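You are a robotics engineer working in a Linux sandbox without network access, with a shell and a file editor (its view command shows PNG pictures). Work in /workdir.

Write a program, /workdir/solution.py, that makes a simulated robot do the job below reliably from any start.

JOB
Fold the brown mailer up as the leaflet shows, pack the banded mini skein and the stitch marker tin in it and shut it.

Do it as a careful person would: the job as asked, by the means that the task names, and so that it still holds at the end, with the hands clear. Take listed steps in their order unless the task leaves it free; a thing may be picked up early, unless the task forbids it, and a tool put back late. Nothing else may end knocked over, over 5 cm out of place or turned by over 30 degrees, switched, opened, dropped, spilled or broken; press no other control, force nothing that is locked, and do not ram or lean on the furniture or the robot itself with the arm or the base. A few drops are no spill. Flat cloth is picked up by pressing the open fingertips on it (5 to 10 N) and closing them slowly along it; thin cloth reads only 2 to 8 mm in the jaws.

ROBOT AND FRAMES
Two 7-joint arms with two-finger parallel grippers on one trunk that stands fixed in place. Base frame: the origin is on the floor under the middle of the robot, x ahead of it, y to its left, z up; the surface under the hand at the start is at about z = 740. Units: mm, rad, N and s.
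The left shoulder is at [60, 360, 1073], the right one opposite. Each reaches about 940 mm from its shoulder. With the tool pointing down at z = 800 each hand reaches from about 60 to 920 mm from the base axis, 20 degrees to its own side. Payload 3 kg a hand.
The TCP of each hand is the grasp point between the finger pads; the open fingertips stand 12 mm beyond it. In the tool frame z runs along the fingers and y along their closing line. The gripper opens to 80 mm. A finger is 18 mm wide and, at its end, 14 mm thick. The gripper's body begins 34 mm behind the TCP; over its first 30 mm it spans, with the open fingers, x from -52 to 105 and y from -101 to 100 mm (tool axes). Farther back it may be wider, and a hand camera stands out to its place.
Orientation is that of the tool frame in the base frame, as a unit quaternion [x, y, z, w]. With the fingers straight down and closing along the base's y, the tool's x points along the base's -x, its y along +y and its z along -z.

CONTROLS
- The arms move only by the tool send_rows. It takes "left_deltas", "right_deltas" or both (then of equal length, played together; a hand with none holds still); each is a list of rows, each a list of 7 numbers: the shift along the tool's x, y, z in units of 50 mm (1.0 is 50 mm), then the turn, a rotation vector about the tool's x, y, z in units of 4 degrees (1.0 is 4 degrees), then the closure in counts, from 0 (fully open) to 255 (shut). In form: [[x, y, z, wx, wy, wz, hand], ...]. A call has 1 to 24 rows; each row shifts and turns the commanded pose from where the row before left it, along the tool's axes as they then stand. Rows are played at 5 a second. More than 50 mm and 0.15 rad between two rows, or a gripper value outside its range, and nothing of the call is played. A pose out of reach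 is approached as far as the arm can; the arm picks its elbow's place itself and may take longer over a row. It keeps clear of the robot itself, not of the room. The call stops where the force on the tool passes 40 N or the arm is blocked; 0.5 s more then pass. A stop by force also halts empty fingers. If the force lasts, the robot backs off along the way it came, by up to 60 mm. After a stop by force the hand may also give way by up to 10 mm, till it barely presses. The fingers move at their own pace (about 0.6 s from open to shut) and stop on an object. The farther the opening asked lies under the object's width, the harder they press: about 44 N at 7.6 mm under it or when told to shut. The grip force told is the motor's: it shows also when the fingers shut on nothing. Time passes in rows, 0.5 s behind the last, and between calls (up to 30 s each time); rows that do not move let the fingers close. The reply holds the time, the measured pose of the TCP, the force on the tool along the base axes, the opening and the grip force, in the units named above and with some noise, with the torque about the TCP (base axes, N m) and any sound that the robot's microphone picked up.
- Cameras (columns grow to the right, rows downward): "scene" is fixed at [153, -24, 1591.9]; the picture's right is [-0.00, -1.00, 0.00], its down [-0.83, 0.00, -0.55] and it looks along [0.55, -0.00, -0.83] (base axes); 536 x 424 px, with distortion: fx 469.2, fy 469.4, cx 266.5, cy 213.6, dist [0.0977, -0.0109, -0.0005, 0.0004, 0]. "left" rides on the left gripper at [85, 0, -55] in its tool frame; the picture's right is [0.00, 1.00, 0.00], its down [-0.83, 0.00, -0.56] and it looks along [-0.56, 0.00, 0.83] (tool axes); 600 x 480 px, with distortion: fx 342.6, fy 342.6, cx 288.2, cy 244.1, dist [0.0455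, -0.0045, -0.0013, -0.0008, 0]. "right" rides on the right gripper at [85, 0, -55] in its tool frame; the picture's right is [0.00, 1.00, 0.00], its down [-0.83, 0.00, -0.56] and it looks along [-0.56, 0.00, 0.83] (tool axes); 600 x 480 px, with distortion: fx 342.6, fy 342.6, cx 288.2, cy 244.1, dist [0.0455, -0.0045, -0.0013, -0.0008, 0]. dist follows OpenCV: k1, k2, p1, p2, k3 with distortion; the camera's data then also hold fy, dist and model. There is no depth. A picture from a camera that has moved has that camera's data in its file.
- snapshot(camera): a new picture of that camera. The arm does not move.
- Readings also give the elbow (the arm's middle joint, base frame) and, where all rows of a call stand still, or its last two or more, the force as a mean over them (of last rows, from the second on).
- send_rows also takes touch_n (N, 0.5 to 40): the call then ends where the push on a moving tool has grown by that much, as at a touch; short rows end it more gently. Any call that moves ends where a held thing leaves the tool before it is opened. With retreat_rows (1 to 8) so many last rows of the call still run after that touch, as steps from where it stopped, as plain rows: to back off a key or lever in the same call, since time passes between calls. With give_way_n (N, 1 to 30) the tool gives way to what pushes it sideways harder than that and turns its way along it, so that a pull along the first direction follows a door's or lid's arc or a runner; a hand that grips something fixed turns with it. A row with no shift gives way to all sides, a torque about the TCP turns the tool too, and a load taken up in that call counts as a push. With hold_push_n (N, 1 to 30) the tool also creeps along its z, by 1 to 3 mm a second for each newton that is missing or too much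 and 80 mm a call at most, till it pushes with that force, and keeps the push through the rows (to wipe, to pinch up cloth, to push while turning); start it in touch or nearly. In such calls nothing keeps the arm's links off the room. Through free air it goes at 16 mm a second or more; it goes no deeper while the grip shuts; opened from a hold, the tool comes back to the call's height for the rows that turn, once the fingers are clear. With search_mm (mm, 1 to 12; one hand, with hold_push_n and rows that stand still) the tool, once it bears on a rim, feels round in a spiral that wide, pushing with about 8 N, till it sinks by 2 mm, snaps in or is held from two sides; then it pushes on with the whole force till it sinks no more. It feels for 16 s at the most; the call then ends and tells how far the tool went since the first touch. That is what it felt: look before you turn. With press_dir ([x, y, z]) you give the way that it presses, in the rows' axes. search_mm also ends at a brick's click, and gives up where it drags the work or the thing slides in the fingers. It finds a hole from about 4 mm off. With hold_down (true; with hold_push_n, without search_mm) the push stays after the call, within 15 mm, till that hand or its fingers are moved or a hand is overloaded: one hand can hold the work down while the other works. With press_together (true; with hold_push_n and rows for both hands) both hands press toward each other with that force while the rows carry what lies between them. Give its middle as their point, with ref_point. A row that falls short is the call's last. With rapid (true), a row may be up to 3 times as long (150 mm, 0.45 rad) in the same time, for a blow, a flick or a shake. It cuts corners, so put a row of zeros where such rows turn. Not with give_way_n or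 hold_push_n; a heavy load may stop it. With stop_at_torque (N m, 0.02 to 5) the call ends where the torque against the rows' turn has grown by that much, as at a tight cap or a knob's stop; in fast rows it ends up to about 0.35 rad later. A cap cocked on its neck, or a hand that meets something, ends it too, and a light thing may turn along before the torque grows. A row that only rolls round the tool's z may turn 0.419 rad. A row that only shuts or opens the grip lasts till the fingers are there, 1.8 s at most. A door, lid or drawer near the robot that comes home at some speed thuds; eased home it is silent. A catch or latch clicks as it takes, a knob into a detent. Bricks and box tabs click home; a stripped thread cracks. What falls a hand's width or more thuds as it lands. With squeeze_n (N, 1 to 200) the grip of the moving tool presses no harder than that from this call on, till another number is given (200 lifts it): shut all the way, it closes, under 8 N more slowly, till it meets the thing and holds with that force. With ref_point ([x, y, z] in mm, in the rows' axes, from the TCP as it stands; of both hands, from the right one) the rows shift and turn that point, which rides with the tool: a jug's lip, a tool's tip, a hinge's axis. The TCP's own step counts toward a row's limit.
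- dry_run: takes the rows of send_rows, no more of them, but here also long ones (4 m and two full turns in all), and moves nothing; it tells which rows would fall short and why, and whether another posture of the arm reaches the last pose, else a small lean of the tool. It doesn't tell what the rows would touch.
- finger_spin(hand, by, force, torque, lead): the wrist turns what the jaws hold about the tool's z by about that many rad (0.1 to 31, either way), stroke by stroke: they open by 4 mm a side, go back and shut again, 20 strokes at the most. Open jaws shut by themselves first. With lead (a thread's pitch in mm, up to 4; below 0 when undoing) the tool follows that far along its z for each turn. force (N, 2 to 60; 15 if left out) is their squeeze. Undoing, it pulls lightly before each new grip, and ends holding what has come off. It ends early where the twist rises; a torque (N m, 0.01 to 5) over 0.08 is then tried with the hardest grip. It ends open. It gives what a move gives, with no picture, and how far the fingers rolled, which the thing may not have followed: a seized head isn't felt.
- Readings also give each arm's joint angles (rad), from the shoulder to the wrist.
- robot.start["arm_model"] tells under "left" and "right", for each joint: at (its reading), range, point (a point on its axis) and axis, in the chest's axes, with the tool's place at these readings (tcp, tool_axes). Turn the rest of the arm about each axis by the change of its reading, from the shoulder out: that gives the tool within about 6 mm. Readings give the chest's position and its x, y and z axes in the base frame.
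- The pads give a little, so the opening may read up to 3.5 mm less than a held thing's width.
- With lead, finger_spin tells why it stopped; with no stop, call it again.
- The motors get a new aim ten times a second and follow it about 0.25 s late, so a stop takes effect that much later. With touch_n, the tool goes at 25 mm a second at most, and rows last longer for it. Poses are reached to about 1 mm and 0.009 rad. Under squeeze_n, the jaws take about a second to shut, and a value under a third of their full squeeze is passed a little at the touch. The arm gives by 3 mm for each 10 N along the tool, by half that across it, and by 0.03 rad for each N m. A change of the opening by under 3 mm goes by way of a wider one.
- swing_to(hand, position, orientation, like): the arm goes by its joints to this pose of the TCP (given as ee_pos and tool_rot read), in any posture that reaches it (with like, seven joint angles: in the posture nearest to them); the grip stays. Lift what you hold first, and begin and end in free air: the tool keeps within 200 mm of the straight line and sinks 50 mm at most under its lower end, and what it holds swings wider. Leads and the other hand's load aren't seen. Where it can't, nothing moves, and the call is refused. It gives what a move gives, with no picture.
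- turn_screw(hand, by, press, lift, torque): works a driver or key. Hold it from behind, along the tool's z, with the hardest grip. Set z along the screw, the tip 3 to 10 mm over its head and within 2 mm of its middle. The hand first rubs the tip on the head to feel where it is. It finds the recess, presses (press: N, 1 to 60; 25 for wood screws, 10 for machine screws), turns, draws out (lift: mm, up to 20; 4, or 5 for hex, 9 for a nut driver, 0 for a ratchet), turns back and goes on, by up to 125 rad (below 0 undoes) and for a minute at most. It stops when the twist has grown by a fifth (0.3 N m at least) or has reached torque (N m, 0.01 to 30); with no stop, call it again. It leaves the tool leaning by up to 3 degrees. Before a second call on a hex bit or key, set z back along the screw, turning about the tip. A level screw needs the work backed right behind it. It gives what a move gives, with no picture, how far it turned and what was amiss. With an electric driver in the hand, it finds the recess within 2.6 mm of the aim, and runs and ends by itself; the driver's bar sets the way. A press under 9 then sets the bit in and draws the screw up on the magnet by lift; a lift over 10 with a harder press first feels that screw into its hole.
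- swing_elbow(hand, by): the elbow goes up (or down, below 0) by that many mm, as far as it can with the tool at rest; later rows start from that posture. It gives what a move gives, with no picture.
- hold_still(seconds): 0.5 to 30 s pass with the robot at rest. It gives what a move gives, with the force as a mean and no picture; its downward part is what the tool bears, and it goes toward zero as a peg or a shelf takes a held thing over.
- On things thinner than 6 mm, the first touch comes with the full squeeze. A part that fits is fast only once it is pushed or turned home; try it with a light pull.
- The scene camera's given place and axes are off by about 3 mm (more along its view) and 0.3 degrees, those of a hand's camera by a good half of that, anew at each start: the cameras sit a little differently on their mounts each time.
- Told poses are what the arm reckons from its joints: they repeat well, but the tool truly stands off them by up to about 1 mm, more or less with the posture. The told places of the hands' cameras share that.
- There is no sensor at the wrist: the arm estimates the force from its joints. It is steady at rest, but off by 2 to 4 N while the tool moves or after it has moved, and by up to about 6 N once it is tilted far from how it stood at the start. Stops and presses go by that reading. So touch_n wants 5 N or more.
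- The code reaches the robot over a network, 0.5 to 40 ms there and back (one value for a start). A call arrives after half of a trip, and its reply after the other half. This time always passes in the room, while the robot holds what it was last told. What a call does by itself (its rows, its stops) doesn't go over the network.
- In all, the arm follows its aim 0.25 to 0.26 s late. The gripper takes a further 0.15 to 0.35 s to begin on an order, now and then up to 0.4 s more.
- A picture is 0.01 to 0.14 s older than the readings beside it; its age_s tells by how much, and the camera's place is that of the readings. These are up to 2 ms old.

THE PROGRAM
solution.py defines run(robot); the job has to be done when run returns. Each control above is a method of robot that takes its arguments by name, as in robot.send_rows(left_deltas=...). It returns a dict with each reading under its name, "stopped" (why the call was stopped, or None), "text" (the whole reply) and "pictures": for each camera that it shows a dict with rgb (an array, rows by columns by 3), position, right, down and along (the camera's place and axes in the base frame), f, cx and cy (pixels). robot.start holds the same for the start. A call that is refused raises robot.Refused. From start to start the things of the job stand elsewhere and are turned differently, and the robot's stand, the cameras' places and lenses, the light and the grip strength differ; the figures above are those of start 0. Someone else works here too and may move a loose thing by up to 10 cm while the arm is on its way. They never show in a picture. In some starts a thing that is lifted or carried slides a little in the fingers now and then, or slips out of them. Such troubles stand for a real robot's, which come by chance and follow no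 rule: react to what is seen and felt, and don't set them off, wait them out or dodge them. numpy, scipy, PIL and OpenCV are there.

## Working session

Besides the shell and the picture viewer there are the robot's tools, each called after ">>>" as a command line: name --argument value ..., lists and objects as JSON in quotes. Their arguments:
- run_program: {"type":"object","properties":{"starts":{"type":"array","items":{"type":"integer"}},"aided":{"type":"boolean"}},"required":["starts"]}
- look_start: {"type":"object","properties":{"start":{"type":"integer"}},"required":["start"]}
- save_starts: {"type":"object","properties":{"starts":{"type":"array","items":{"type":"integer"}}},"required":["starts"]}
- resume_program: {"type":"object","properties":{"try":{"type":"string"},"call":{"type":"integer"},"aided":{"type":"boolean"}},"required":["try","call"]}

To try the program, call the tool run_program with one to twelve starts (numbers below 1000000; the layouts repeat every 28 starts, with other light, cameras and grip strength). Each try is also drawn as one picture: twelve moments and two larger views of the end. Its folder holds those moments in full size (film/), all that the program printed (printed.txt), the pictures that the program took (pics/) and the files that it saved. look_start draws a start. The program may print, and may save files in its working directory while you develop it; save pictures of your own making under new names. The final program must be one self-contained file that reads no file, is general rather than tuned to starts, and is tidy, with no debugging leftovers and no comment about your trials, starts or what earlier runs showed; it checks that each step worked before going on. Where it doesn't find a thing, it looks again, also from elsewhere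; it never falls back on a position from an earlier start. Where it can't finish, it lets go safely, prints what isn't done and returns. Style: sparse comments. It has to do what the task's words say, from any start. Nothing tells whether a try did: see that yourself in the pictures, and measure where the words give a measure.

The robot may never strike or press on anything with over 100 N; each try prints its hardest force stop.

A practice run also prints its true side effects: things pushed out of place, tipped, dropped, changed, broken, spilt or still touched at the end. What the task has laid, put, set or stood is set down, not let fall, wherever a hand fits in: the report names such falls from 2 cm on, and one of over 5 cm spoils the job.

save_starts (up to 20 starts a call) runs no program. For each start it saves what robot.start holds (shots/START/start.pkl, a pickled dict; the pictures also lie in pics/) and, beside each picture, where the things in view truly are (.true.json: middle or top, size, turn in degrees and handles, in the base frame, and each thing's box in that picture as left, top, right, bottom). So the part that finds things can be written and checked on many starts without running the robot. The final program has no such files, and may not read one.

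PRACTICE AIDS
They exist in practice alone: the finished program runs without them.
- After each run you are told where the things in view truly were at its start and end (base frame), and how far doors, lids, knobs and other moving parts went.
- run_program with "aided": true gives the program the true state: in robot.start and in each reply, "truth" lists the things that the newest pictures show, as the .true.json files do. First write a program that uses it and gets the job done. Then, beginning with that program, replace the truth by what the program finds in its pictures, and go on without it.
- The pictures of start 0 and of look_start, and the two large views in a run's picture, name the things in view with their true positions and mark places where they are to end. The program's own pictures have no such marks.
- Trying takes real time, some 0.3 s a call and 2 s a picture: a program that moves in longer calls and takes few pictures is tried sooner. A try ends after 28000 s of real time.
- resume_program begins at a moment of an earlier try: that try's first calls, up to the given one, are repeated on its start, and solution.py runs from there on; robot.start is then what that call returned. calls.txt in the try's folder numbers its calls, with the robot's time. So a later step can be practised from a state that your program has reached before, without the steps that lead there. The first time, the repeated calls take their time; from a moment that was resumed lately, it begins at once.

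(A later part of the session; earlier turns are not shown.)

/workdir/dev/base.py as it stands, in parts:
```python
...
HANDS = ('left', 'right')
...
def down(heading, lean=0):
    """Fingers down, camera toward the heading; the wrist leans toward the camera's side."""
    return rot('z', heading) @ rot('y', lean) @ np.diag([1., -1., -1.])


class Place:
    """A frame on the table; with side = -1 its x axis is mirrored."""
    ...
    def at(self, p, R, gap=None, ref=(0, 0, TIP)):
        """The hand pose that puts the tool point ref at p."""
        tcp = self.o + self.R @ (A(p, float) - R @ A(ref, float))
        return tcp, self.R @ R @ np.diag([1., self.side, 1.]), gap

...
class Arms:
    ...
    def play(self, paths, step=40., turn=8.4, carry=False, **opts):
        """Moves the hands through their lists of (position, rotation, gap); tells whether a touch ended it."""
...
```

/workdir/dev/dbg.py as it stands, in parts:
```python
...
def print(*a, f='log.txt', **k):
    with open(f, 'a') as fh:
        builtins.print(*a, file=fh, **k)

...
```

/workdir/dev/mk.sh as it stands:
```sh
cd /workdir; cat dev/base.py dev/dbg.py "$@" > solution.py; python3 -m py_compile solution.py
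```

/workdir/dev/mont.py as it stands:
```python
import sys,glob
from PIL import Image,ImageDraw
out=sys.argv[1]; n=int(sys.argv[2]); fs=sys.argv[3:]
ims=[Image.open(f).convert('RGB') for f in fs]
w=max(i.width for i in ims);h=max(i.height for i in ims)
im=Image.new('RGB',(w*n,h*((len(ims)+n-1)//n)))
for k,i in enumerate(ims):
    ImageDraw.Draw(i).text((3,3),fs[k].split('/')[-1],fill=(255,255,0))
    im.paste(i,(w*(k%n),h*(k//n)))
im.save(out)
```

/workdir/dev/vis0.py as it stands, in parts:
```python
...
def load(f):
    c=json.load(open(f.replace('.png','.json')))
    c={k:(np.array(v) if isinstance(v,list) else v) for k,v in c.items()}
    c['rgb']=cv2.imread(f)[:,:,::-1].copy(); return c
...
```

View /tmp/m1.png

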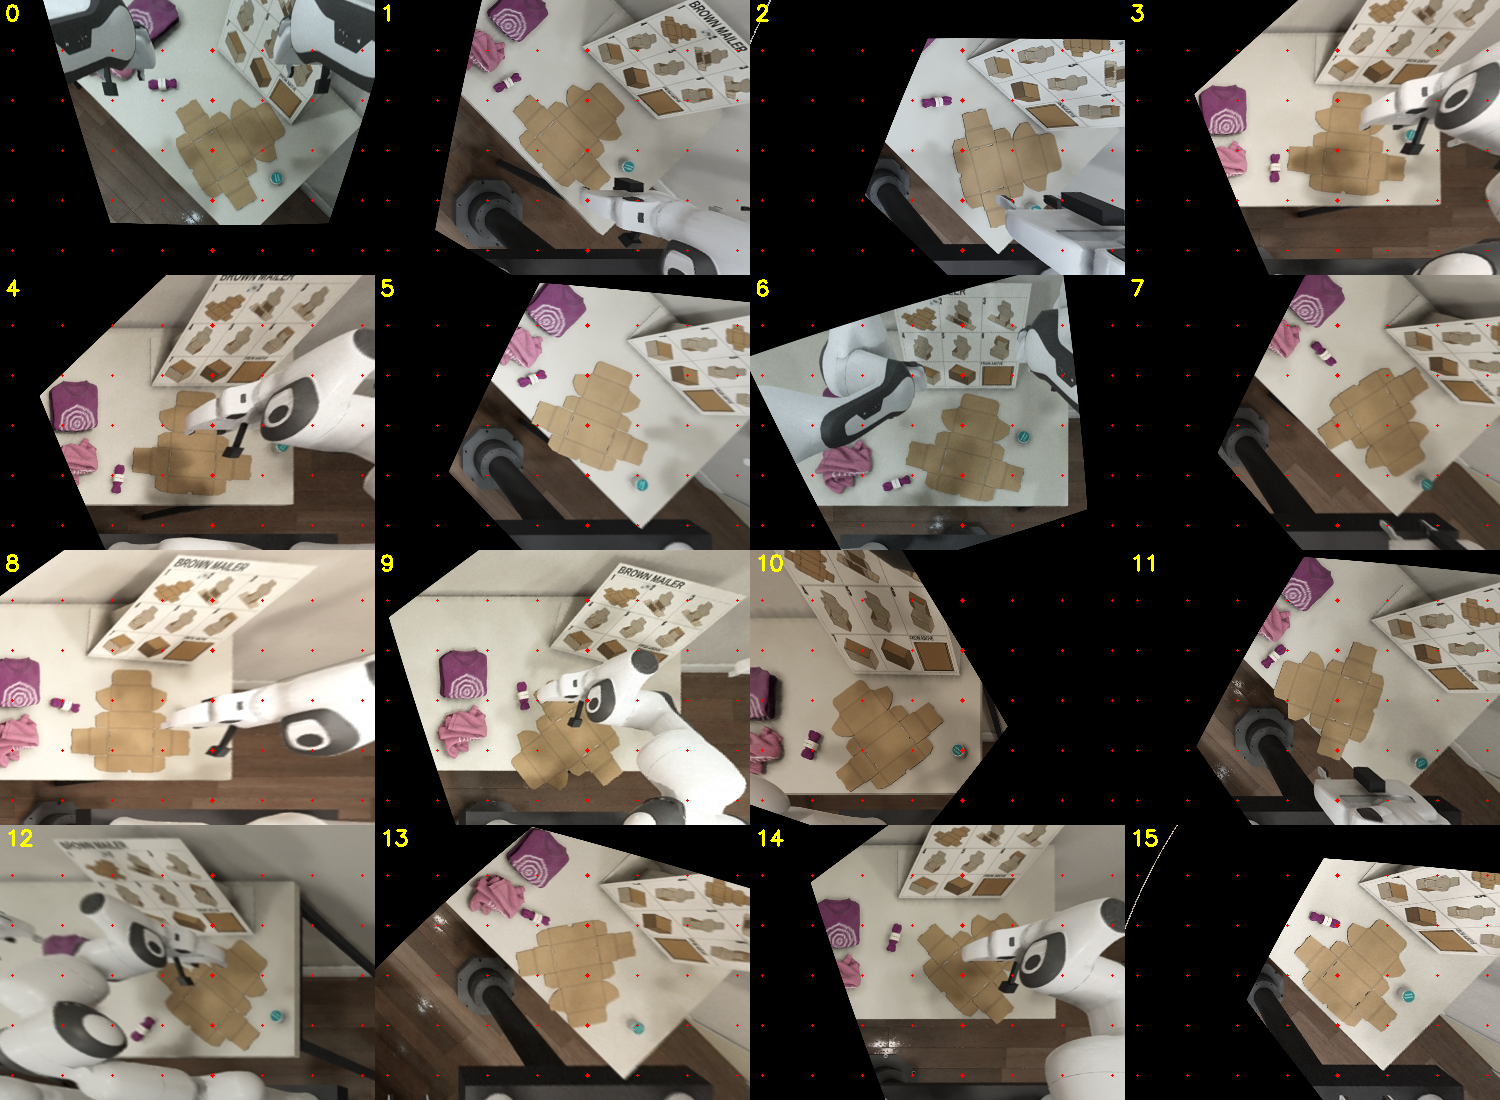

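View /tmp/m2.png

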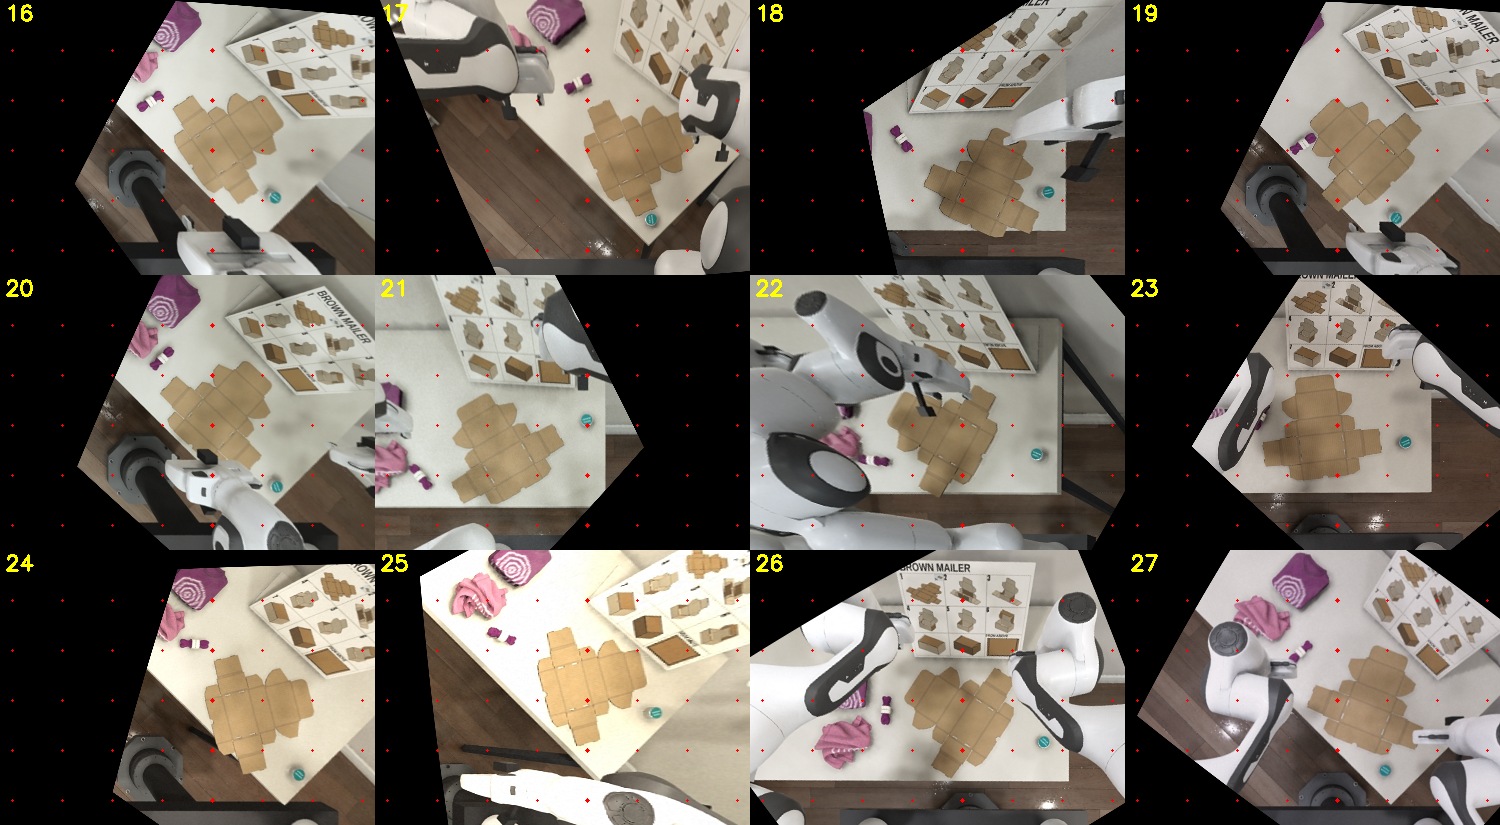

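```bash
cd /workdir && python3 - <<'E'
import pickle,numpy as np
from scipy.spatial.transform import Rotation as Rot
np.set_printoptions(precision=2,suppress=True,linewidth=200)
for s in range(30):
    r=pickle.load(open(f'shots/{s}/start.pkl','rb'))
    o=''
    for h in ('left','right'):
        R=Rot.from_quat(r[h+'_tool_rot']).as_matrix(); c=r['pictures'][h]
        o+=' %s x%s z%s f%d'%(np.array(r[h+'_ee_pos']).round().astype(int),R[:2,0].round(1),R[2,2].round(1),c['f'])
    c=r['pictures']['left']; R=Rot.from_quat(r['left_tool_rot']).as_matrix()
    if s%2==0 or s>26: print(s,o,np.array(r['chest position']),(np.array(c['position'])-r['left_ee_pos'])@R,np.array(c['along'])@R,c['rgb'].shape, r['arm_model']['left']['point'][0])
print(c.keys())
E
python3 dev/mont.py /tmp/m.png 6 $(for s in 0 1 2 3 4 5 6 8 10 12 15 25; do ls shots/$s/pics/*left.png shots/$s/pics/*right.png; done); python3 -c "
from PIL import Image
i=Image.open('/tmp/m.png'); i.resize((1500,800)).save('/tmp/m.png')"
```

```text
0  [ 652  237 1022] x[-1.  0.] z-1.0 f342 [ 629 -246 1059] x[-1.  0.] z-1.0 f342 [   0.   -0. 1073.] [ 84.6   1.1 -55.2] [-0.56 -0.    0.83] (480, 600, 3) [60.0, 360.0, 0.0]
2  [ 644  189 1071] x[-1.  0.] z-1.0 f342 [ 454 -313  981] x[-1.  0.] z-1.0 f342 [  -0.     0.1 1073. ] [ 85.    0.7 -55.4] [-0.56  0.    0.83] (480, 600, 3) [60.0, 360.0, 0.0]
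4  [438 279 991] x[-1.  0.] z-1.0 f342 [ 544 -110 1035] x[-1.  0.] z-1.0 f342 [  -0.    -0.1 1073. ] [ 84.2   0.6 -55.2] [-0.56  0.    0.83] (480, 600, 3) [60.0, 360.0, 0.0]
6  [ 574  194 1009] x[-1. -0.] z-1.0 f342 [ 614 -238 1063] x[-1.  0.] z-1.0 f342 [   0.1   -0.1 1072.9] [ 85.     1.04 -55.4 ] [-0.56 -0.    0.83] (480, 600, 3) [60.0, 360.0, 0.0]
8  [ 404  509 1024] x[-1.  0.] z-1.0 f342 [ 553    4 1043] x[-1.  0.] z-1.0 f342 [  -0.1   -0.1 1073. ] [ 85.     0.43 -55.6 ] [-0.56  0.    0.83] (480, 600, 3) [60.0, 360.0, 0.0]
10  [ 376  519 1020] x[-1.  0.] z-1.0 f342 [ 619   18 1066] x[-1.  0.] z-1.0 f342 [  -0.1    0.1 1073.1] [ 83.89   0.74 -55.37] [-0.56 -0.    0.83] (480, 600, 3) [60.0, 360.0, 0.0]
12  [ 569  323 1026] x[-1.  0.] z-1.0 f342 [ 512 -231  984] x[-1.  0.] z-1.0 f342 [   0.    -0.  1073.1] [ 84.6   0.8 -55.4] [-0.56 -0.    0.83] (480, 600, 3) [60.0, 360.0, 0.0]
14  [ 587  174 1058] x[-1. -0.] z-1.0 f342 [ 523 -212 1021] x[-1.  0.] z-1.0 f342 [   0.     0.1 1072.9] [ 85.83   0.18 -55.29] [-0.56  0.    0.83] (480, 600, 3) [60.0, 360.0, 0.0]
16  [ 614  288 1068] x[-1. -0.] z-1.0 f342 [ 615 -265 1040] x[-1.  0.] z-1.0 f342 [  -0.     0.1 1073. ] [ 84.4    0.37 -55.2 ] [-0.56 -0.    0.83] (480, 600, 3) [60.0, 360.0, 0.0]
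18  [ 505  128 1055] x[-1.  0.] z-1.0 f342 [ 482 -300  994] x[-1.  0.] z-1.0 f342 [   0.1    0.  1073.1] [ 85.29   0.2  -55.47] [-0.56  0.    0.83] (480, 600, 3) [60.0, 360.0, 0.0]
20  [ 636  264 1038] x[-1.  0.] z-1.0 f342 [ 652 -223 1003] x[-1.  0.] z-1.0 f342 [   0.2    0.1 1073.2] [ 85.9   0.  -55.4] [-0.56  0.    0.83] (480, 600, 3) [60.0, 360.0, 0.0]
22  [578 232 993] x[-1.  0.] z-1.0 f342 [ 533 -228 1013] x[-1.  0.] z-1.0 f342 [  -0.     0.1 1073. ] [ 84.5  -0.6 -55.4] [-0.56  0.    0.83] (480, 600, 3) [60.0, 360.0, 0.0]
24  [417 581 983] x[-1.  0.] z-1.0 f342 [ 412 -341 1053] x[-1.  0.] z-1.0 f342 [   0.    0. 1073.] [ 84.7   0.7 -55.3] [-0.56  0.    0.83] (480, 600, 3) [60.0, 360.0, 0.0]
26  [ 650  210 1041] x[-1. -0.] z-1.0 f342 [ 579 -240 1009] x[-1. -0.] z-1.0 f342 [   0.1    0.  1073.2] [ 85.4   -0.53 -55.2 ] [-0.56 -0.    0.83] (480, 600, 3) [60.0, 360.0, 0.0]
27  [ 630  230 1041] x[-1.  0.] z-1.0 f342 [ 454 -279 1054] x[-1.  0.] z-1.0 f342 [  -0.    -0.1 1073.2] [ 85.   -0.6 -55. ] [-0.56 -0.    0.83] (480, 600, 3) [60.0, 360.0, 0.0]
28  [ 652  253 1012] x[-1.  0.] z-1.0 f342 [ 474 -245 1031] x[-1.  0.] z-1.0 f342 [   0.    0. 1073.] [ 85.7  -0.3 -55.3] [-0.56  0.    0.83] (480, 600, 3) [60.0, 360.0, 0.0]
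29  [ 496  365 1027] x[-1.  0.] z-1.0 f342 [ 482 -180 1045] x[-1.  0.] z-1.0 f342 [  -0.    -0.1 1073.1] [ 85.8   -0.77 -55.2 ] [-0.56 -0.    0.83] (480, 600, 3) [60.0, 360.0, 0.0]
dict_keys(['position', 'right', 'down', 'along', 'f', 'cx', 'cy', 'fy', 'dist', 'model', 'age_s', 'rgb'])
```

View /tmp/m.png

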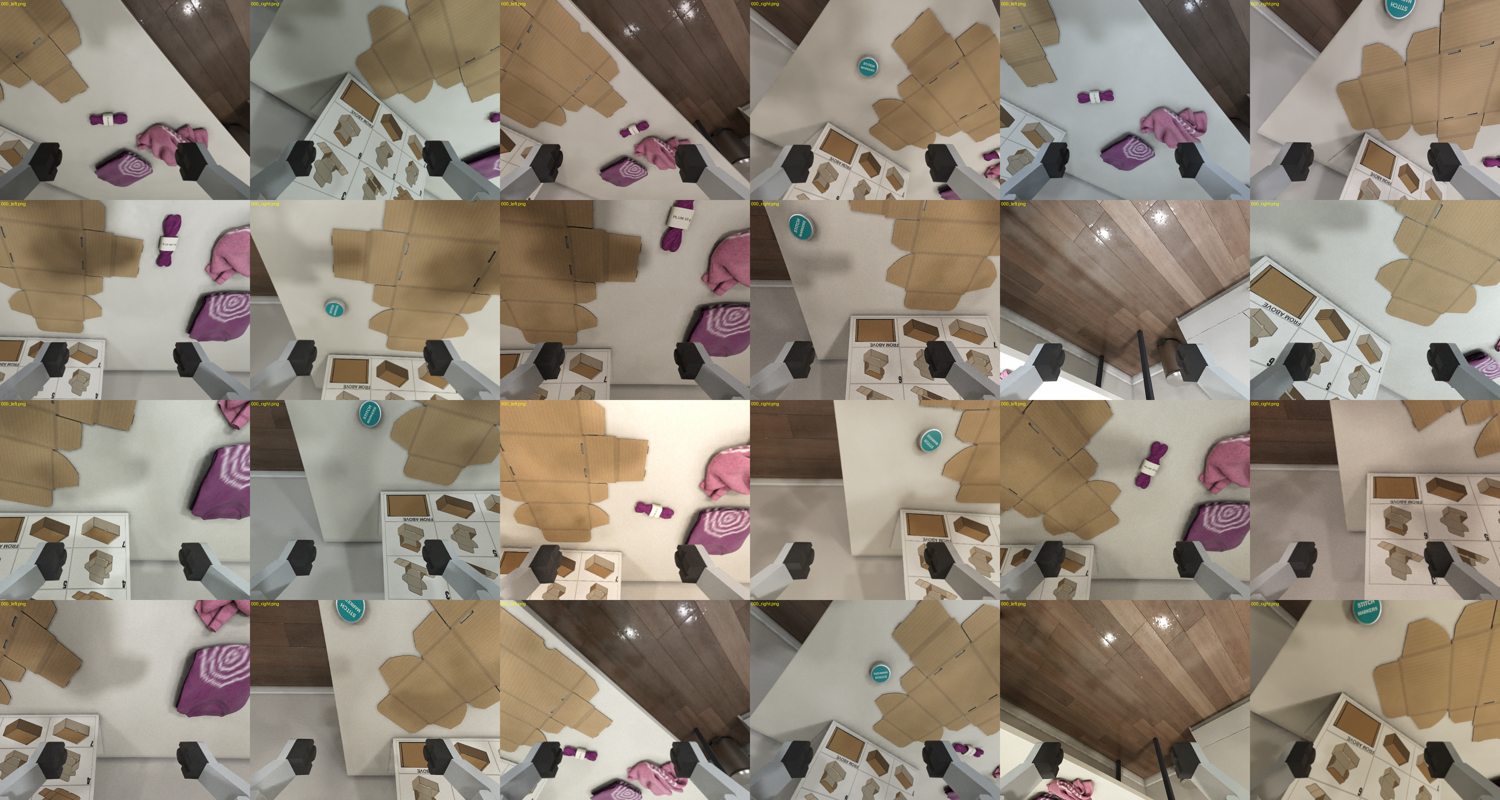

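```bash
cd /workdir && cat > dev/e3.py <<'E'

def run(robot):
    a = Arms(robot)
    W = Place([0, 0, 740], 0)
    pics = []
    for x in (640, 400):
        a.play({'left': [W.at([x, 380, 380], down(180, -18), 80)], 'right': [W.at([x, -130, 380], down(180, -18), 80)]})
        for h in HANDS:
            r = robot.snapshot(camera=h)
            pics.append((h, r))
    print([k for k in r], list(a.last['pictures']) if 'pictures' in a.last else None)
    pickle.dump(pics, open('survey.pkl', 'wb'))
E
sh dev/mk.sh dev/e3.py
```

```text
(no output)
```

>>> run_program --starts '[1,8,9,13,18,19,21]' --aided true

```text
start 1: the program ran to its end; ended at 5 s after 6 calls; force stops 0; side effects: none; picture: runs/054_start1/film.png
truly, at the start (base frame, mm): brown mailer middle [622.0, 98.0, 741.0], turned -135.0 degrees; banded mini skein middle [867.0, 324.0, 752.0], turned 120.0 degrees; brown mailer inside top [625.0, 95.0, 743.0], turned -135.0 degrees; stitch marker tin middle [538.0, -152.0, 749.0], turned 73.0 degrees; brown mailer right inner wall middle [479.0, -42.0, 741.0], turned to 0.0 degrees (shut 90.0, open 0.0); brown mailer right wall top middle [505.0, -17.0, 741.0], turned to 0.0 degrees (shut 90.0, open 0.0); brown mailer right back ear middle [601.0, -43.0, 741.0], turned to 0.0 degrees (shut 90.0, open 0.0); brown mailer right outer wall middle [532.0, 9.0, 741.0], turned to -0.0 degrees (shut 90.0, open 0.0); brown mailer right lid wing middle [667.0, -100.0, 741.0], turned to 0.0 degrees (shut 90.0, open 0.0); brown mailer left front ear middle [643.0, 239.0, 741.0], turned to -0.0 degrees (shut 90.0, open 0.0); brown mailer front wall middle [561.0, 160.0, 741.0], turned to 0.0 degrees (shut 90.0, open 0.0); brown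 mailer right front ear middle [481.0, 80.0, 741.0], turned to -0.0 degrees (shut 90.0, open 0.0); brown mailer left outer wall middle [713.0, 187.0, 741.0], turned to -0.0 degrees (shut 90.0, open 0.0); brown mailer left wall top middle [739.0, 213.0, 741.0], turned to 0.0 degrees (shut 90.0, open 0.0); brown mailer left inner wall middle [765.0, 238.0, 741.0], turned to 0.0 degrees (shut 90.0, open 0.0); brown mailer back wall middle [684.0, 36.0, 741.0], turned to -0.0 degrees (shut 90.0, open 0.0)
truly, at the end (base frame, mm): brown mailer middle [622.0, 98.0, 741.0], turned -135.0 degrees; banded mini skein middle [867.0, 324.0, 752.0], turned 120.0 degrees; brown mailer inside top [625.0, 95.0, 743.0], turned -135.0 degrees; stitch marker tin middle [538.0, -152.0, 749.0], turned 73.0 degrees; brown mailer right inner wall middle [479.0, -42.0, 741.0], turned to 0.0 degrees (shut 90.0, open 0.0); brown mailer right wall top middle [505.0, -17.0, 741.0], turned to 0.0 degrees (shut 90.0, open 0.0); brown mailer right outer wall middle [532.0, 9.0, 741.0], turned to -0.0 degrees (shut 90.0, open 0.0); brown mailer right back ear middle [601.0, -43.0, 741.0], turned to 0.0 degrees (shut 90.0, open 0.0); brown mailer right front ear middle [481.0, 80.0, 741.0], turned to -0.0 degrees (shut 90.0, open 0.0)
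truly, parts that move: brown mailer right inner wall turns from 90 (shut) to 0 (open) degrees: 0 at the start, 0 to 0 on the way, 0 at the end; brown mailer right wall top turns from 90 (shut) to 0 (open) degrees: 0 at the start, 0 to 0 on the way, 0 at the end; brown mailer right back ear turns from 90 (shut) to 0 (open) degrees: 0 at the start, 0 to 0 on the way, 0 at the end; brown mailer right outer wall turns from 90 (shut) to 0 (open) degrees: -0 at the start, -0 to -0 on the way, -0 at the end; brown mailer right lid wing turns from 90 (shut) to 0 (open) degrees: 0 at the start, 0 to 0 on the way, 0 at the end; brown mailer left front ear turns from 90 (shut) to 0 (open) degrees: -0 at the start, -0 to -0 on the way, -0 at the end; brown mailer front wall turns from 90 (shut) to 0 (open) degrees: 0 at the start, 0 to 0 on the way, 0 at the end; brown mailer right front ear turns from 90 (shut) to 0 (open) degrees: -0 at the start, -0 to -0 on the way, -0 at the end

start 8: the program ran to its end; ended at 5 s after 6 calls; force stops 0; side effects: none; picture: runs/054_start8/film.png
truly, at the start (base frame, mm): brown mailer middle [429.0, 339.0, 741.0], turned -91.0 degrees; banded mini skein middle [571.0, 609.0, 752.0], turned 75.0 degrees; brown mailer inside top [433.0, 339.0, 743.0], turned -91.0 degrees; stitch marker tin middle [538.0, 140.0, 749.0], turned -126.0 degrees; brown mailer left wall top middle [432.0, 502.0, 741.0], turned to 0.0 degrees (shut 90.0, open 0.0); brown mailer left inner wall middle [433.0, 539.0, 741.0], turned to 0.0 degrees (shut 90.0, open 0.0); brown mailer left outer wall middle [432.0, 466.0, 741.0], turned to -0.0 degrees (shut 90.0, open 0.0); brown mailer left front ear middle [345.0, 454.0, 741.0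], turned to -0.0 degrees (shut 90.0, open 0.0); brown mailer left back ear middle [517.0, 451.0, 741.0], turned to 0.0 degrees (shut 90.0, open 0.0); brown mailer front wall middle [342.0, 340.0, 741.0], turned to 0.0 degrees (shut 90.0, open 0.0); brown mailer back wall middle [517.0, 337.0, 741.0], turned to -0.0 degrees (shut 90.0, open 0.0); brown mailer left lid wing middle [604.0, 442.0, 741.0], turned to 0.0 degrees (shut 90.0, open 0.0); brown mailer right inner wall middle [426.0, 139.0, 741.0], turned to 0.0 degrees (shut 90.0, open 0.0); brown mailer right wall top middle [427.0, 175.0, 741.0], turned to 0.0 degrees (shut 90.0, open 0.0); brown mailer right back ear middle [514.0, 223.0, 741.0], turned to 0.0 degrees (shut 90.0, open 0.0); brown mailer right lid wing middle [601.0, 229.0, 741.0], turned to 0.0 degrees (shut 90.0, open 0.0)
truly, at the end (base frame, mm): brown mailer middle [429.0, 339.0, 741.0], turned -91.0 degrees; banded mini skein middle [571.0, 609.0, 752.0], turned 75.0 degrees; brown mailer inside top [433.0, 339.0, 743.0], turned -91.0 degrees; stitch marker tin middle [538.0, 140.0, 749.0], turned -126.0 degrees; brown mailer front wall middle [342.0, 340.0, 741.0], turned to 0.0 degrees (shut 90.0, open 0.0); brown mailer left outer wall middle [432.0, 466.0, 741.0], turned to -0.0 degrees (shut 90.0, open 0.0); brown mailer left front ear middle [345.0, 454.0, 741.0], turned to -0.0 degrees (shut 90.0, open 0.0); brown mailer back wall middle [517.0, 337.0, 741.0], turned to -0.0 degrees (shut 90.0, open 0.0); brown mailer left wall top middle [432.0, 502.0, 741.0], turned to 0.0 degrees (shut 90.0, open 0.0); brown mailer left back ear middle [517.0, 451.0, 741.0], turned to 0.0 degrees (shut 90.0, open 0.0); brown mailer left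 inner wall middle [433.0, 539.0, 741.0], turned to 0.0 degrees (shut 90.0, open 0.0); brown mailer right front ear middle [342.0, 226.0, 741.0], turned to -0.0 degrees (shut 90.0, open 0.0); brown mailer right outer wall middle [427.0, 212.0, 741.0], turned to -0.0 degrees (shut 90.0, open 0.0); brown mailer right back ear middle [514.0, 223.0, 741.0], turned to 0.0 degrees (shut 90.0, open 0.0); brown mailer lid middle [603.0, 336.0, 741.0], turned to -0.0 degrees (shut 90.0, open 0.0); brown mailer right wall top middle [427.0, 175.0, 741.0], turned to 0.0 degrees (shut 90.0, open 0.0)
truly, parts that move: brown mailer left wall top turns from 90 (shut) to 0 (open) degrees: 0 at the start, 0 to 0 on the way, 0 at the end; brown mailer left inner wall turns from 90 (shut) to 0 (open) degrees: 0 at the start, 0 to 0 on the way, 0 at the end; brown mailer left outer wall turns from 90 (shut) to 0 (open) degrees: -0 at the start, -0 to -0 on the way, -0 at the end; brown mailer left front ear turns from 90 (shut) to 0 (open) degrees: -0 at the start, -0 to -0 on the way, -0 at the end; brown mailer left back ear turns from 90 (shut) to 0 (open) degrees: 0 at the start, 0 to 0 on the way, 0 at the end; brown mailer front wall turns from 90 (shut) to 0 (open) degrees: 0 at the start, 0 to 0 on the way, 0 at the end; brown mailer back wall turns from 90 (shut) to 0 (open) degrees: -0 at the start, -0 to -0 on the way, -0 at the end; brown mailer left lid wing turns from 90 (shut) to 0 (open) degrees: 0 at the start, 0 to 0 on the way, 0 at the end

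start 9: the program ran to its end; ended at 5 s after 6 calls; force stops 0; side effects: none; picture: runs/054_start9/film.png
truly, at the start (base frame, mm): brown mailer middle [480.0, 45.0, 741.0], turned 37.0 degrees; banded mini skein middle [624.0, 271.0, 752.0], turned 9.0 degrees; brown mailer inside top [477.0, 48.0, 743.0], turned 37.0 degrees; brown mailer right lid wing middle [459.0, 247.0, 741.0], turned to 0.0 degrees (shut 90.0, open 0.0); brown mailer right back ear middle [518.0, 182.0, 741.0], turned to 0.0 degrees (shut 90.0, open 0.0); brown mailer right inner wall middle [639.0, 166.0, 741.0], turned to 0.0 degrees (shut 90.0, open 0.0); brown mailer right wall top middle [610.0, 144.0, 741.0], turned to 0.0 degrees (shut 90.0, open 0.0); brown mailer right outer wall middle [581.0, 122.0, 741.0], turned to -0.0 degrees (shut 90.0, open 0.0); brown mailer lid middle [375.0, 183.0, 741.0], turned to -0.0 degrees (shut 90.0, open 0.0); pink toddler t-shirt middle [480.0, 522.0, 762.0], its own corners (two of the hem, then the upper outer ends) [[536.0, 568.0, 756.0], [533.0, 536.0, 741.0], [477.0, 551.0, 741.0], [534.0, 419.0, 741.0]], the middle of its top edge [446.0, 506.0, 744.0], 23% lying open; brown mailer back wall middle [427.0, 114.0, 741.0], turned to -0.0 degrees (shut 90.0, open 0.0); brown mailer tuck flap middle [325.0, 248.0, 741.0], turned to -0.0 degrees (shut 90.0, open 0.0); folded toddler t-shirt middle [705.0, 511.0, 770.0], turned -89.0 degrees; brown mailer right front ear middle [623.0, 45.0, 741.0], turned to -0.0 degrees (shut 90.0, open 0.0); folded toddler t-shirt middle [711.0, 516.0, 750.0], turned -91.0 degrees; brown mailer left front ear middle [442.0, -93.0, 741.0], turned to -0.0 degrees (shut 90.0, open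 0.0)
truly, at the end (base frame, mm): brown mailer middle [480.0, 45.0, 741.0], turned 37.0 degrees; banded mini skein middle [624.0, 271.0, 752.0], turned 9.0 degrees; brown mailer inside top [477.0, 48.0, 743.0], turned 37.0 degrees; stitch marker tin middle [420.0, -287.0, 749.0], turned -57.0 degrees; brown mailer left front ear middle [442.0, -93.0, 741.0], turned to -0.0 degrees (shut 90.0, open 0.0); brown mailer left wall top middle [350.0, -55.0, 741.0], turned to -0.0 degrees (shut 90.0, open 0.0); brown mailer left inner wall middle [321.0, -77.0, 741.0], turned to -0.0 degrees (shut 90.0, open 0.0); pink toddler t-shirt middle [480.0, 522.0, 762.0], its own corners (two of the hem, then the upper outer ends) [[536.0, 568.0, 756.0], [533.0, 536.0, 741.0], [477.0, 551.0, 741.0], [534.0, 419.0, 741.0]], the middle of its top edge [446.0, 506.0, 744.0], 23% lying open; brown mailer left outer wall middle [379.0, -32.0, 741.0], turned to -0.0 degrees (shut 90.0, open 0.0); brown mailer right lid wing middle [459.0, 247.0, 741.0], turned to 0.0 degrees (shut 90.0, open 0.0); brown mailer tuck flap middle [325.0, 248.0, 741.0], turned to -0.0 degrees (shut 90.0, open 0.0); brown mailer front wall middle [533.0, -25.0, 741.0], turned to 0.0 degrees (shut 90.0, open 0.0); brown mailer left back ear middle [337.0, 44.0, 741.0], turned to 0.0 degrees (shut 90.0, open 0.0); brown mailer lid middle [375.0, 183.0, 741.0], turned to -0.0 degrees (shut 90.0, open 0.0)
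truly, parts that move: brown mailer right lid wing turns from 90 (shut) to 0 (open) degrees: 0 at the start, 0 to 0 on the way, 0 at the end; brown mailer right back ear turns from 90 (shut) to 0 (open) degrees: 0 at the start, 0 to 0 on the way, 0 at the end; brown mailer right inner wall turns from 90 (shut) to 0 (open) degrees: 0 at the start, 0 to 0 on the way, 0 at the end; brown mailer right wall top turns from 90 (shut) to 0 (open) degrees: 0 at the start, 0 to 0 on the way, 0 at the end; brown mailer right outer wall turns from 90 (shut) to 0 (open) degrees: -0 at the start, -0 to -0 on the way, -0 at the end; brown mailer lid turns from 90 (shut) to 0 (open) degrees: -0 at the start, -0 to -0 on the way, -0 at the end; brown mailer back wall turns from 90 (shut) to 0 (open) degrees: -0 at the start, -0 to -0 on the way, -0 at the end; brown mailer tuck flap turns from 90 (shut) to 0 (open) degrees: -0 at the start, -0 to -0 on the way, -0 at the end

start 13: the program ran to its end; ended at 6 s after 6 calls; force stops 0; side effects: none; picture: runs/054_start13/film.png
truly, at the start (base frame, mm): brown mailer middle [685.0, 53.0, 741.0], turned 100.0 degrees; banded mini skein middle [837.0, 222.0, 752.0], turned 70.0 degrees; brown mailer inside top [681.0, 52.0, 743.0], turned 100.0 degrees; stitch marker tin middle [406.0, -172.0, 749.0], turned 131.0 degrees; brown mailer left inner wall middle [721.0, -144.0, 741.0], turned to 0.0 degrees (shut 90.0, open 0.0); mailer leaflet middle [875.0, -252.0, 873.0], turned -137.0 degrees; brown mailer left wall top middle [714.0, -109.0, 741.0], turned to 0.0 degrees (shut 90.0, open 0.0); brown mailer left back ear middle [621.0, -75.0, 741.0], turned to 0.0 degrees (shut 90.0, open 0.0); brown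 mailer left lid wing middle [534.0, -84.0, 741.0], turned to 0.0 degrees (shut 90.0, open 0.0); brown mailer left outer wall middle [708.0, -72.0, 741.0], turned to -0.0 degrees (shut 90.0, open 0.0); brown mailer left front ear middle [790.0, -44.0, 741.0], turned to -0.0 degrees (shut 90.0, open 0.0); brown mailer back wall middle [599.0, 37.0, 741.0], turned to -0.0 degrees (shut 90.0, open 0.0); brown mailer lid middle [514.0, 21.0, 741.0], turned to -0.0 degrees (shut 90.0, open 0.0); brown mailer tuck flap middle [433.0, 7.0, 741.0], turned to -0.0 degrees (shut 90.0, open 0.0); brown mailer front wall middle [771.0, 68.0, 741.0], turned to 0.0 degrees (shut 90.0, open 0.0)
truly, at the end (base frame, mm): brown mailer middle [685.0, 53.0, 741.0], turned 100.0 degrees; banded mini skein middle [837.0, 222.0, 752.0], turned 70.0 degrees; brown mailer inside top [681.0, 52.0, 743.0], turned 100.0 degrees; stitch marker tin middle [406.0, -172.0, 749.0], turned 131.0 degrees; brown mailer left lid wing middle [534.0, -84.0, 741.0], turned to 0.0 degrees (shut 90.0, open 0.0); brown mailer tuck flap middle [433.0, 7.0, 741.0], turned to -0.0 degrees (shut 90.0, open 0.0); brown mailer lid middle [514.0, 21.0, 741.0], turned to -0.0 degrees (shut 90.0, open 0.0); brown mailer left back ear middle [621.0, -75.0, 741.0], turned to 0.0 degrees (shut 90.0, open 0.0)
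truly, parts that move: brown mailer left inner wall turns from 90 (shut) to 0 (open) degrees: 0 at the start, 0 to 0 on the way, 0 at the end; brown mailer left wall top turns from 90 (shut) to 0 (open) degrees: 0 at the start, 0 to 0 on the way, 0 at the end; brown mailer left back ear turns from 90 (shut) to 0 (open) degrees: 0 at the start, 0 to 0 on the way, 0 at the end; brown mailer left lid wing turns from 90 (shut) to 0 (open) degrees: 0 at the start, 0 to 0 on the way, 0 at the end; brown mailer left outer wall turns from 90 (shut) to 0 (open) degrees: -0 at the start, -0 to -0 on the way, -0 at the end; brown mailer left front ear turns from 90 (shut) to 0 (open) degrees: -0 at the start, -0 to -0 on the way, -0 at the end; brown mailer back wall turns from 90 (shut) to 0 (open) degrees: -0 at the start, -0 to -0 on the way, -0 at the end; brown mailer lid turns from 90 (shut) to 0 (open) degrees: -0 at the start, -0 to -0 on the way, -0 at the end

start 18: the program ran to its end; ended at 5 s after 6 calls; force stops 0; side effects: none; picture: runs/054_start18/film.png
truly, at the start (base frame, mm): brown mailer middle [407.0, -76.0, 741.0], turned -114.0 degrees; banded mini skein middle [643.0, 253.0, 752.0], turned -144.0 degrees; brown mailer inside top [411.0, -77.0, 743.0], turned -114.0 degrees; stitch marker tin middle [433.0, -323.0, 749.0], turned -76.0 degrees; brown mailer right lid wing middle [521.0, -244.0, 741.0], turned to 0.0 degrees (shut 90.0, open 0.0); brown mailer right back ear middle [439.0, -215.0, 741.0], turned to 0.0 degrees (shut 90.0, open 0.0); brown mailer right wall top middle [340.0, -225.0, 741.0], turned to 0.0 degrees (shut 90.0, open 0.0); brown mailer right inner wall middle [325.0, -258.0, 741.0], turned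 to 0.0 degrees (shut 90.0, open 0.0); brown mailer right outer wall middle [355.0, -192.0, 741.0], turned to -0.0 degrees (shut 90.0, open 0.0); brown mailer lid middle [565.0, -147.0, 741.0], turned to -0.0 degrees (shut 90.0, open 0.0); brown mailer left inner wall middle [489.0, 107.0, 741.0], turned to 0.0 degrees (shut 90.0, open 0.0); brown mailer back wall middle [487.0, -112.0, 741.0], turned to -0.0 degrees (shut 90.0, open 0.0); brown mailer left wall top middle [474.0, 74.0, 741.0], turned to 0.0 degrees (shut 90.0, open 0.0); brown mailer tuck flap middle [640.0, -181.0, 741.0], turned to -0.0 degrees (shut 90.0, open 0.0); brown mailer left outer wall middle [459.0, 40.0, 741.0], turned to -0.0 degrees (shut 90.0, open 0.0); brown mailer left back ear middle [532.0, -7.0, 741.0], turned to 0.0 degrees (shut 90.0, open 0.0)
truly, at the end (base frame, mm): brown mailer middle [407.0, -76.0, 741.0], turned -114.0 degrees; banded mini skein middle [643.0, 253.0, 752.0], turned -144.0 degrees; brown mailer inside top [411.0, -77.0, 743.0], turned -114.0 degrees; stitch marker tin middle [433.0, -323.0, 749.0], turned -76.0 degrees; pink toddler t-shirt middle [430.0, 473.0, 762.0], its own corners (two of the hem, then the upper outer ends) [[486.0, 518.0, 756.0], [483.0, 486.0, 741.0], [427.0, 501.0, 741.0], [484.0, 369.0, 741.0]], the middle of its top edge [395.0, 457.0, 744.0], 23% lying open; brown mailer right outer wall middle [355.0, -192.0, 741.0], turned to -0.0 degrees (shut 90.0, open 0.0); brown mailer back wall middle [487.0, -112.0, 741.0], turned to -0.0 degrees (shut 90.0, open 0.0); brown mailer right back ear middle [439.0, -215.0, 741.0], turned to 0.0 degrees (shut 90.0, open 0.0); brown mailer right wall top middle [340.0, -225.0, 741.0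], turned to 0.0 degrees (shut 90.0, open 0.0); brown mailer front wall middle [327.0, -40.0, 741.0], turned to 0.0 degrees (shut 90.0, open 0.0); brown mailer right front ear middle [282.0, -144.0, 741.0], turned to -0.0 degrees (shut 90.0, open 0.0); brown mailer right inner wall middle [325.0, -258.0, 741.0], turned to 0.0 degrees (shut 90.0, open 0.0); brown mailer lid middle [565.0, -147.0, 741.0], turned to -0.0 degrees (shut 90.0, open 0.0); brown mailer right lid wing middle [521.0, -244.0, 741.0], turned to 0.0 degrees (shut 90.0, open 0.0); brown mailer left back ear middle [532.0, -7.0, 741.0], turned to 0.0 degrees (shut 90.0, open 0.0); brown mailer left outer wall middle [459.0, 40.0, 741.0], turned to -0.0 degrees (shut 90.0, open 0.0)
truly, parts that move: brown mailer right lid wing turns from 90 (shut) to 0 (open) degrees: 0 at the start, 0 to 0 on the way, 0 at the end; brown mailer right back ear turns from 90 (shut) to 0 (open) degrees: 0 at the start, 0 to 0 on the way, 0 at the end; brown mailer right wall top turns from 90 (shut) to 0 (open) degrees: 0 at the start, 0 to 0 on the way, 0 at the end; brown mailer right inner wall turns from 90 (shut) to 0 (open) degrees: 0 at the start, 0 to 0 on the way, 0 at the end; brown mailer right outer wall turns from 90 (shut) to 0 (open) degrees: -0 at the start, -0 to -0 on the way, -0 at the end; brown mailer lid turns from 90 (shut) to 0 (open) degrees: -0 at the start, -0 to -0 on the way, -0 at the end; brown mailer left inner wall turns from 90 (shut) to 0 (open) degrees: 0 at the start, 0 to 0 on the way, 0 at the end; brown mailer back wall turns from 90 (shut) to 0 (open) degrees: -0 at the start, -0 to -0 on the way, -0 at the end

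start 19: the program ran to its end; ended at 6 s after 6 calls; force stops 0; side effects: none; picture: runs/054_start19/film.png
truly, at the start (base frame, mm): brown mailer middle [560.0, -138.0, 741.0], turned -46.0 degrees; banded mini skein middle [636.0, 141.0, 752.0], turned -55.0 degrees; brown mailer inside top [563.0, -135.0, 743.0], turned -46.0 degrees; stitch marker tin middle [349.0, -221.0, 749.0], turned 142.0 degrees; brown mailer left inner wall middle [421.0, 6.0, 741.0], turned to -0.0 degrees (shut 90.0, open 0.0); brown mailer left back ear middle [542.0, 4.0, 741.0], turned to 0.0 degrees (shut 90.0, open 0.0); brown mailer left wall top middle [446.0, -20.0, 741.0], turned to -0.0 degrees (shut 90.0, open 0.0); brown mailer left outer wall middle [472.0, -47.0, 741.0], turned to -0.0 degrees (shut 90.0, open 0.0); brown mailer left lid wing middle [610.0, 60.0, 741.0], turned to 0.0 degrees (shut 90.0, open 0.0); brown mailer left front ear middle [419.0, -116.0, 741.0], turned to -0.0 degrees (shut 90.0, open 0.0); brown mailer back wall middle [623.0, -77.0, 741.0], turned to -0.0 degrees (shut 90.0, open 0.0); brown mailer lid middle [684.0, -17.0, 741.0], turned to -0.0 degrees (shut 90.0, open 0.0); brown mailer right front ear middle [578.0, -279.0, 741.0], turned to -0.0 degrees (shut 90.0, open 0.0); brown mailer right wall top middle [674.0, -255.0, 741.0], turned to 0.0 degrees (shut 90.0, open 0.0); brown mailer right outer wall middle [649.0, -229.0, 741.0], turned to -0.0 degrees (shut 90.0, open 0.0); brown mailer right inner wall middle [700.0, -281.0, 741.0], turned to 0.0 degrees (shut 90.0, open 0.0)
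truly, at the end (base frame, mm): brown mailer middle [560.0, -138.0, 741.0], turned -46.0 degrees; banded mini skein middle [636.0, 141.0, 752.0], turned -55.0 degrees; brown mailer inside top [563.0, -135.0, 743.0], turned -46.0 degrees; stitch marker tin middle [349.0, -221.0, 749.0], turned 142.0 degrees; brown mailer left front ear middle [419.0, -116.0, 741.0], turned to -0.0 degrees (shut 90.0, open 0.0); brown mailer left outer wall middle [472.0, -47.0, 741.0], turned to -0.0 degrees (shut 90.0, open 0.0); brown mailer front wall middle [498.0, -199.0, 741.0], turned to 0.0 degrees (shut 90.0, open 0.0); brown mailer left wall top middle [446.0, -20.0, 741.0], turned to -0.0 degrees (shut 90.0, open 0.0); brown mailer left inner wall middle [421.0, 6.0, 741.0], turned to -0.0 degrees (shut 90.0, open 0.0); brown mailer left back ear middle [542.0, 4.0, 741.0], turned to 0.0 degrees (shut 90.0, open 0.0); brown mailer back wall middle [623.0, -77.0, 741.0], turned to -0.0 degrees (shut 90.0, open 0.0)
truly, parts that move: brown mailer left inner wall turns from 90 (shut) to 0 (open) degrees: -0 at the start, -0 to -0 on the way, -0 at the end; brown mailer left back ear turns from 90 (shut) to 0 (open) degrees: 0 at the start, 0 to 0 on the way, 0 at the end; brown mailer left wall top turns from 90 (shut) to 0 (open) degrees: -0 at the start, -0 to -0 on the way, -0 at the end; brown mailer left outer wall turns from 90 (shut) to 0 (open) degrees: -0 at the start, -0 to -0 on the way, -0 at the end; brown mailer left lid wing turns from 90 (shut) to 0 (open) degrees: 0 at the start, 0 to 0 on the way, 0 at the end; brown mailer left front ear turns from 90 (shut) to 0 (open) degrees: -0 at the start, -0 to -0 on the way, -0 at the end; brown mailer back wall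 turns from 90 (shut) to 0 (open) degrees: -0 at the start, -0 to -0 on the way, -0 at the end; brown mailer lid turns from 90 (shut) to 0 (open) degrees: -0 at the start, -0 to -0 on the way, -0 at the end

start 21: the program ran to its end; ended at 5 s after 6 calls; force stops 0; side effects: none; picture: runs/054_start21/film.png
truly, at the start (base frame, mm): brown mailer middle [448.0, 319.0, 741.0], turned -60.0 degrees; banded mini skein middle [392.0, 658.0, 752.0], turned 38.0 degrees; brown mailer inside top [452.0, 321.0, 743.0], turned -60.0 degrees; stitch marker tin middle [613.0, 5.0, 749.0], turned 104.0 degrees; brown mailer left inner wall middle [348.0, 492.0, 741.0], turned to 0.0 degrees (shut 90.0, open 0.0); brown mailer left wall top middle [366.0, 461.0, 741.0], turned to 0.0 degrees (shut 90.0, open 0.0); brown mailer left outer wall middle [384.0, 429.0, 741.0], turned to -0.0 degrees (shut 90.0, open 0.0); brown mailer left back ear middle [465.0, 461.0, 741.0], turned to 0.0 degrees (shut 90.0, open 0.0); brown mailer right inner wall middle [549.0, 146.0, 741.0], turned to 0.0 degrees (shut 90.0, open 0.0); brown mailer left lid wing middle [544.0, 499.0, 741.0], turned to 0.0 degrees (shut 90.0, open 0.0); brown mailer left front ear middle [317.0, 374.0, 741.0], turned to -0.0 degrees (shut 90.0, open 0.0); brown mailer right wall top middle [531.0, 178.0, 741.0], turned to 0.0 degrees (shut 90.0, open 0.0); brown mailer back wall middle [524.0, 363.0, 741.0], turned to -0.0 degrees (shut 90.0, open 0.0); brown mailer right outer wall middle [512.0, 209.0, 741.0], turned to -0.0 degrees (shut 90.0, open 0.0); brown mailer right front ear middle [431.0, 177.0, 741.0], turned to -0.0 degrees (shut 90.0, open 0.0); brown mailer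 lid middle [598.0, 406.0, 741.0], turned to -0.0 degrees (shut 90.0, open 0.0)
truly, at the end (base frame, mm): brown mailer middle [448.0, 319.0, 741.0], turned -60.0 degrees; banded mini skein middle [392.0, 658.0, 752.0], turned 38.0 degrees; brown mailer inside top [452.0, 321.0, 743.0], turned -60.0 degrees; stitch marker tin middle [613.0, 5.0, 749.0], turned 104.0 degrees; brown mailer left outer wall middle [384.0, 429.0, 741.0], turned to -0.0 degrees (shut 90.0, open 0.0); brown mailer left front ear middle [317.0, 374.0, 741.0], turned to -0.0 degrees (shut 90.0, open 0.0); brown mailer left wall top middle [366.0, 461.0, 741.0], turned to 0.0 degrees (shut 90.0, open 0.0); brown mailer left back ear middle [465.0, 461.0, 741.0], turned to 0.0 degrees (shut 90.0, open 0.0); brown mailer front wall middle [373.0, 275.0, 741.0], turned to 0.0 degrees (shut 90.0, open 0.0); brown mailer back wall middle [524.0, 363.0, 741.0], turned to -0.0 degrees (shut 90.0, open 0.0); brown mailer left inner wall middle [348.0, 492.0, 741.0], turned to 0.0 degrees (shut 90.0, open 0.0); brown mailer left lid wing middle [544.0, 499.0, 741.0], turned to 0.0 degrees (shut 90.0, open 0.0); brown mailer lid middle [598.0, 406.0, 741.0], turned to -0.0 degrees (shut 90.0, open 0.0); brown mailer right outer wall middle [512.0, 209.0, 741.0], turned to -0.0 degrees (shut 90.0, open 0.0); brown mailer right front ear middle [431.0, 177.0, 741.0], turned to -0.0 degrees (shut 90.0, open 0.0); brown mailer right back ear middle [580.0, 264.0, 741.0], turned to 0.0 degrees (shut 90.0, open 0.0)
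truly, parts that move: brown mailer left inner wall turns from 90 (shut) to 0 (open) degrees: 0 at the start, 0 to 0 on the way, 0 at the end; brown mailer left wall top turns from 90 (shut) to 0 (open) degrees: 0 at the start, 0 to 0 on the way, 0 at the end; brown mailer left outer wall turns from 90 (shut) to 0 (open) degrees: -0 at the start, -0 to -0 on the way, -0 at the end; brown mailer left back ear turns from 90 (shut) to 0 (open) degrees: 0 at the start, 0 to 0 on the way, 0 at the end; brown mailer right inner wall turns from 90 (shut) to 0 (open) degrees: 0 at the start, 0 to 0 on the way, 0 at the end; brown mailer left lid wing turns from 90 (shut) to 0 (open) degrees: 0 at the start, 0 to 0 on the way, 0 at the end; brown mailer left front ear turns from 90 (shut) to 0 (open) degrees: -0 at the start, -0 to -0 on the way, -0 at the end; brown mailer right wall top turns from 90 (shut) to 0 (open) degrees: 0 at the start, 0 to 0 on the way, 0 at the end
```

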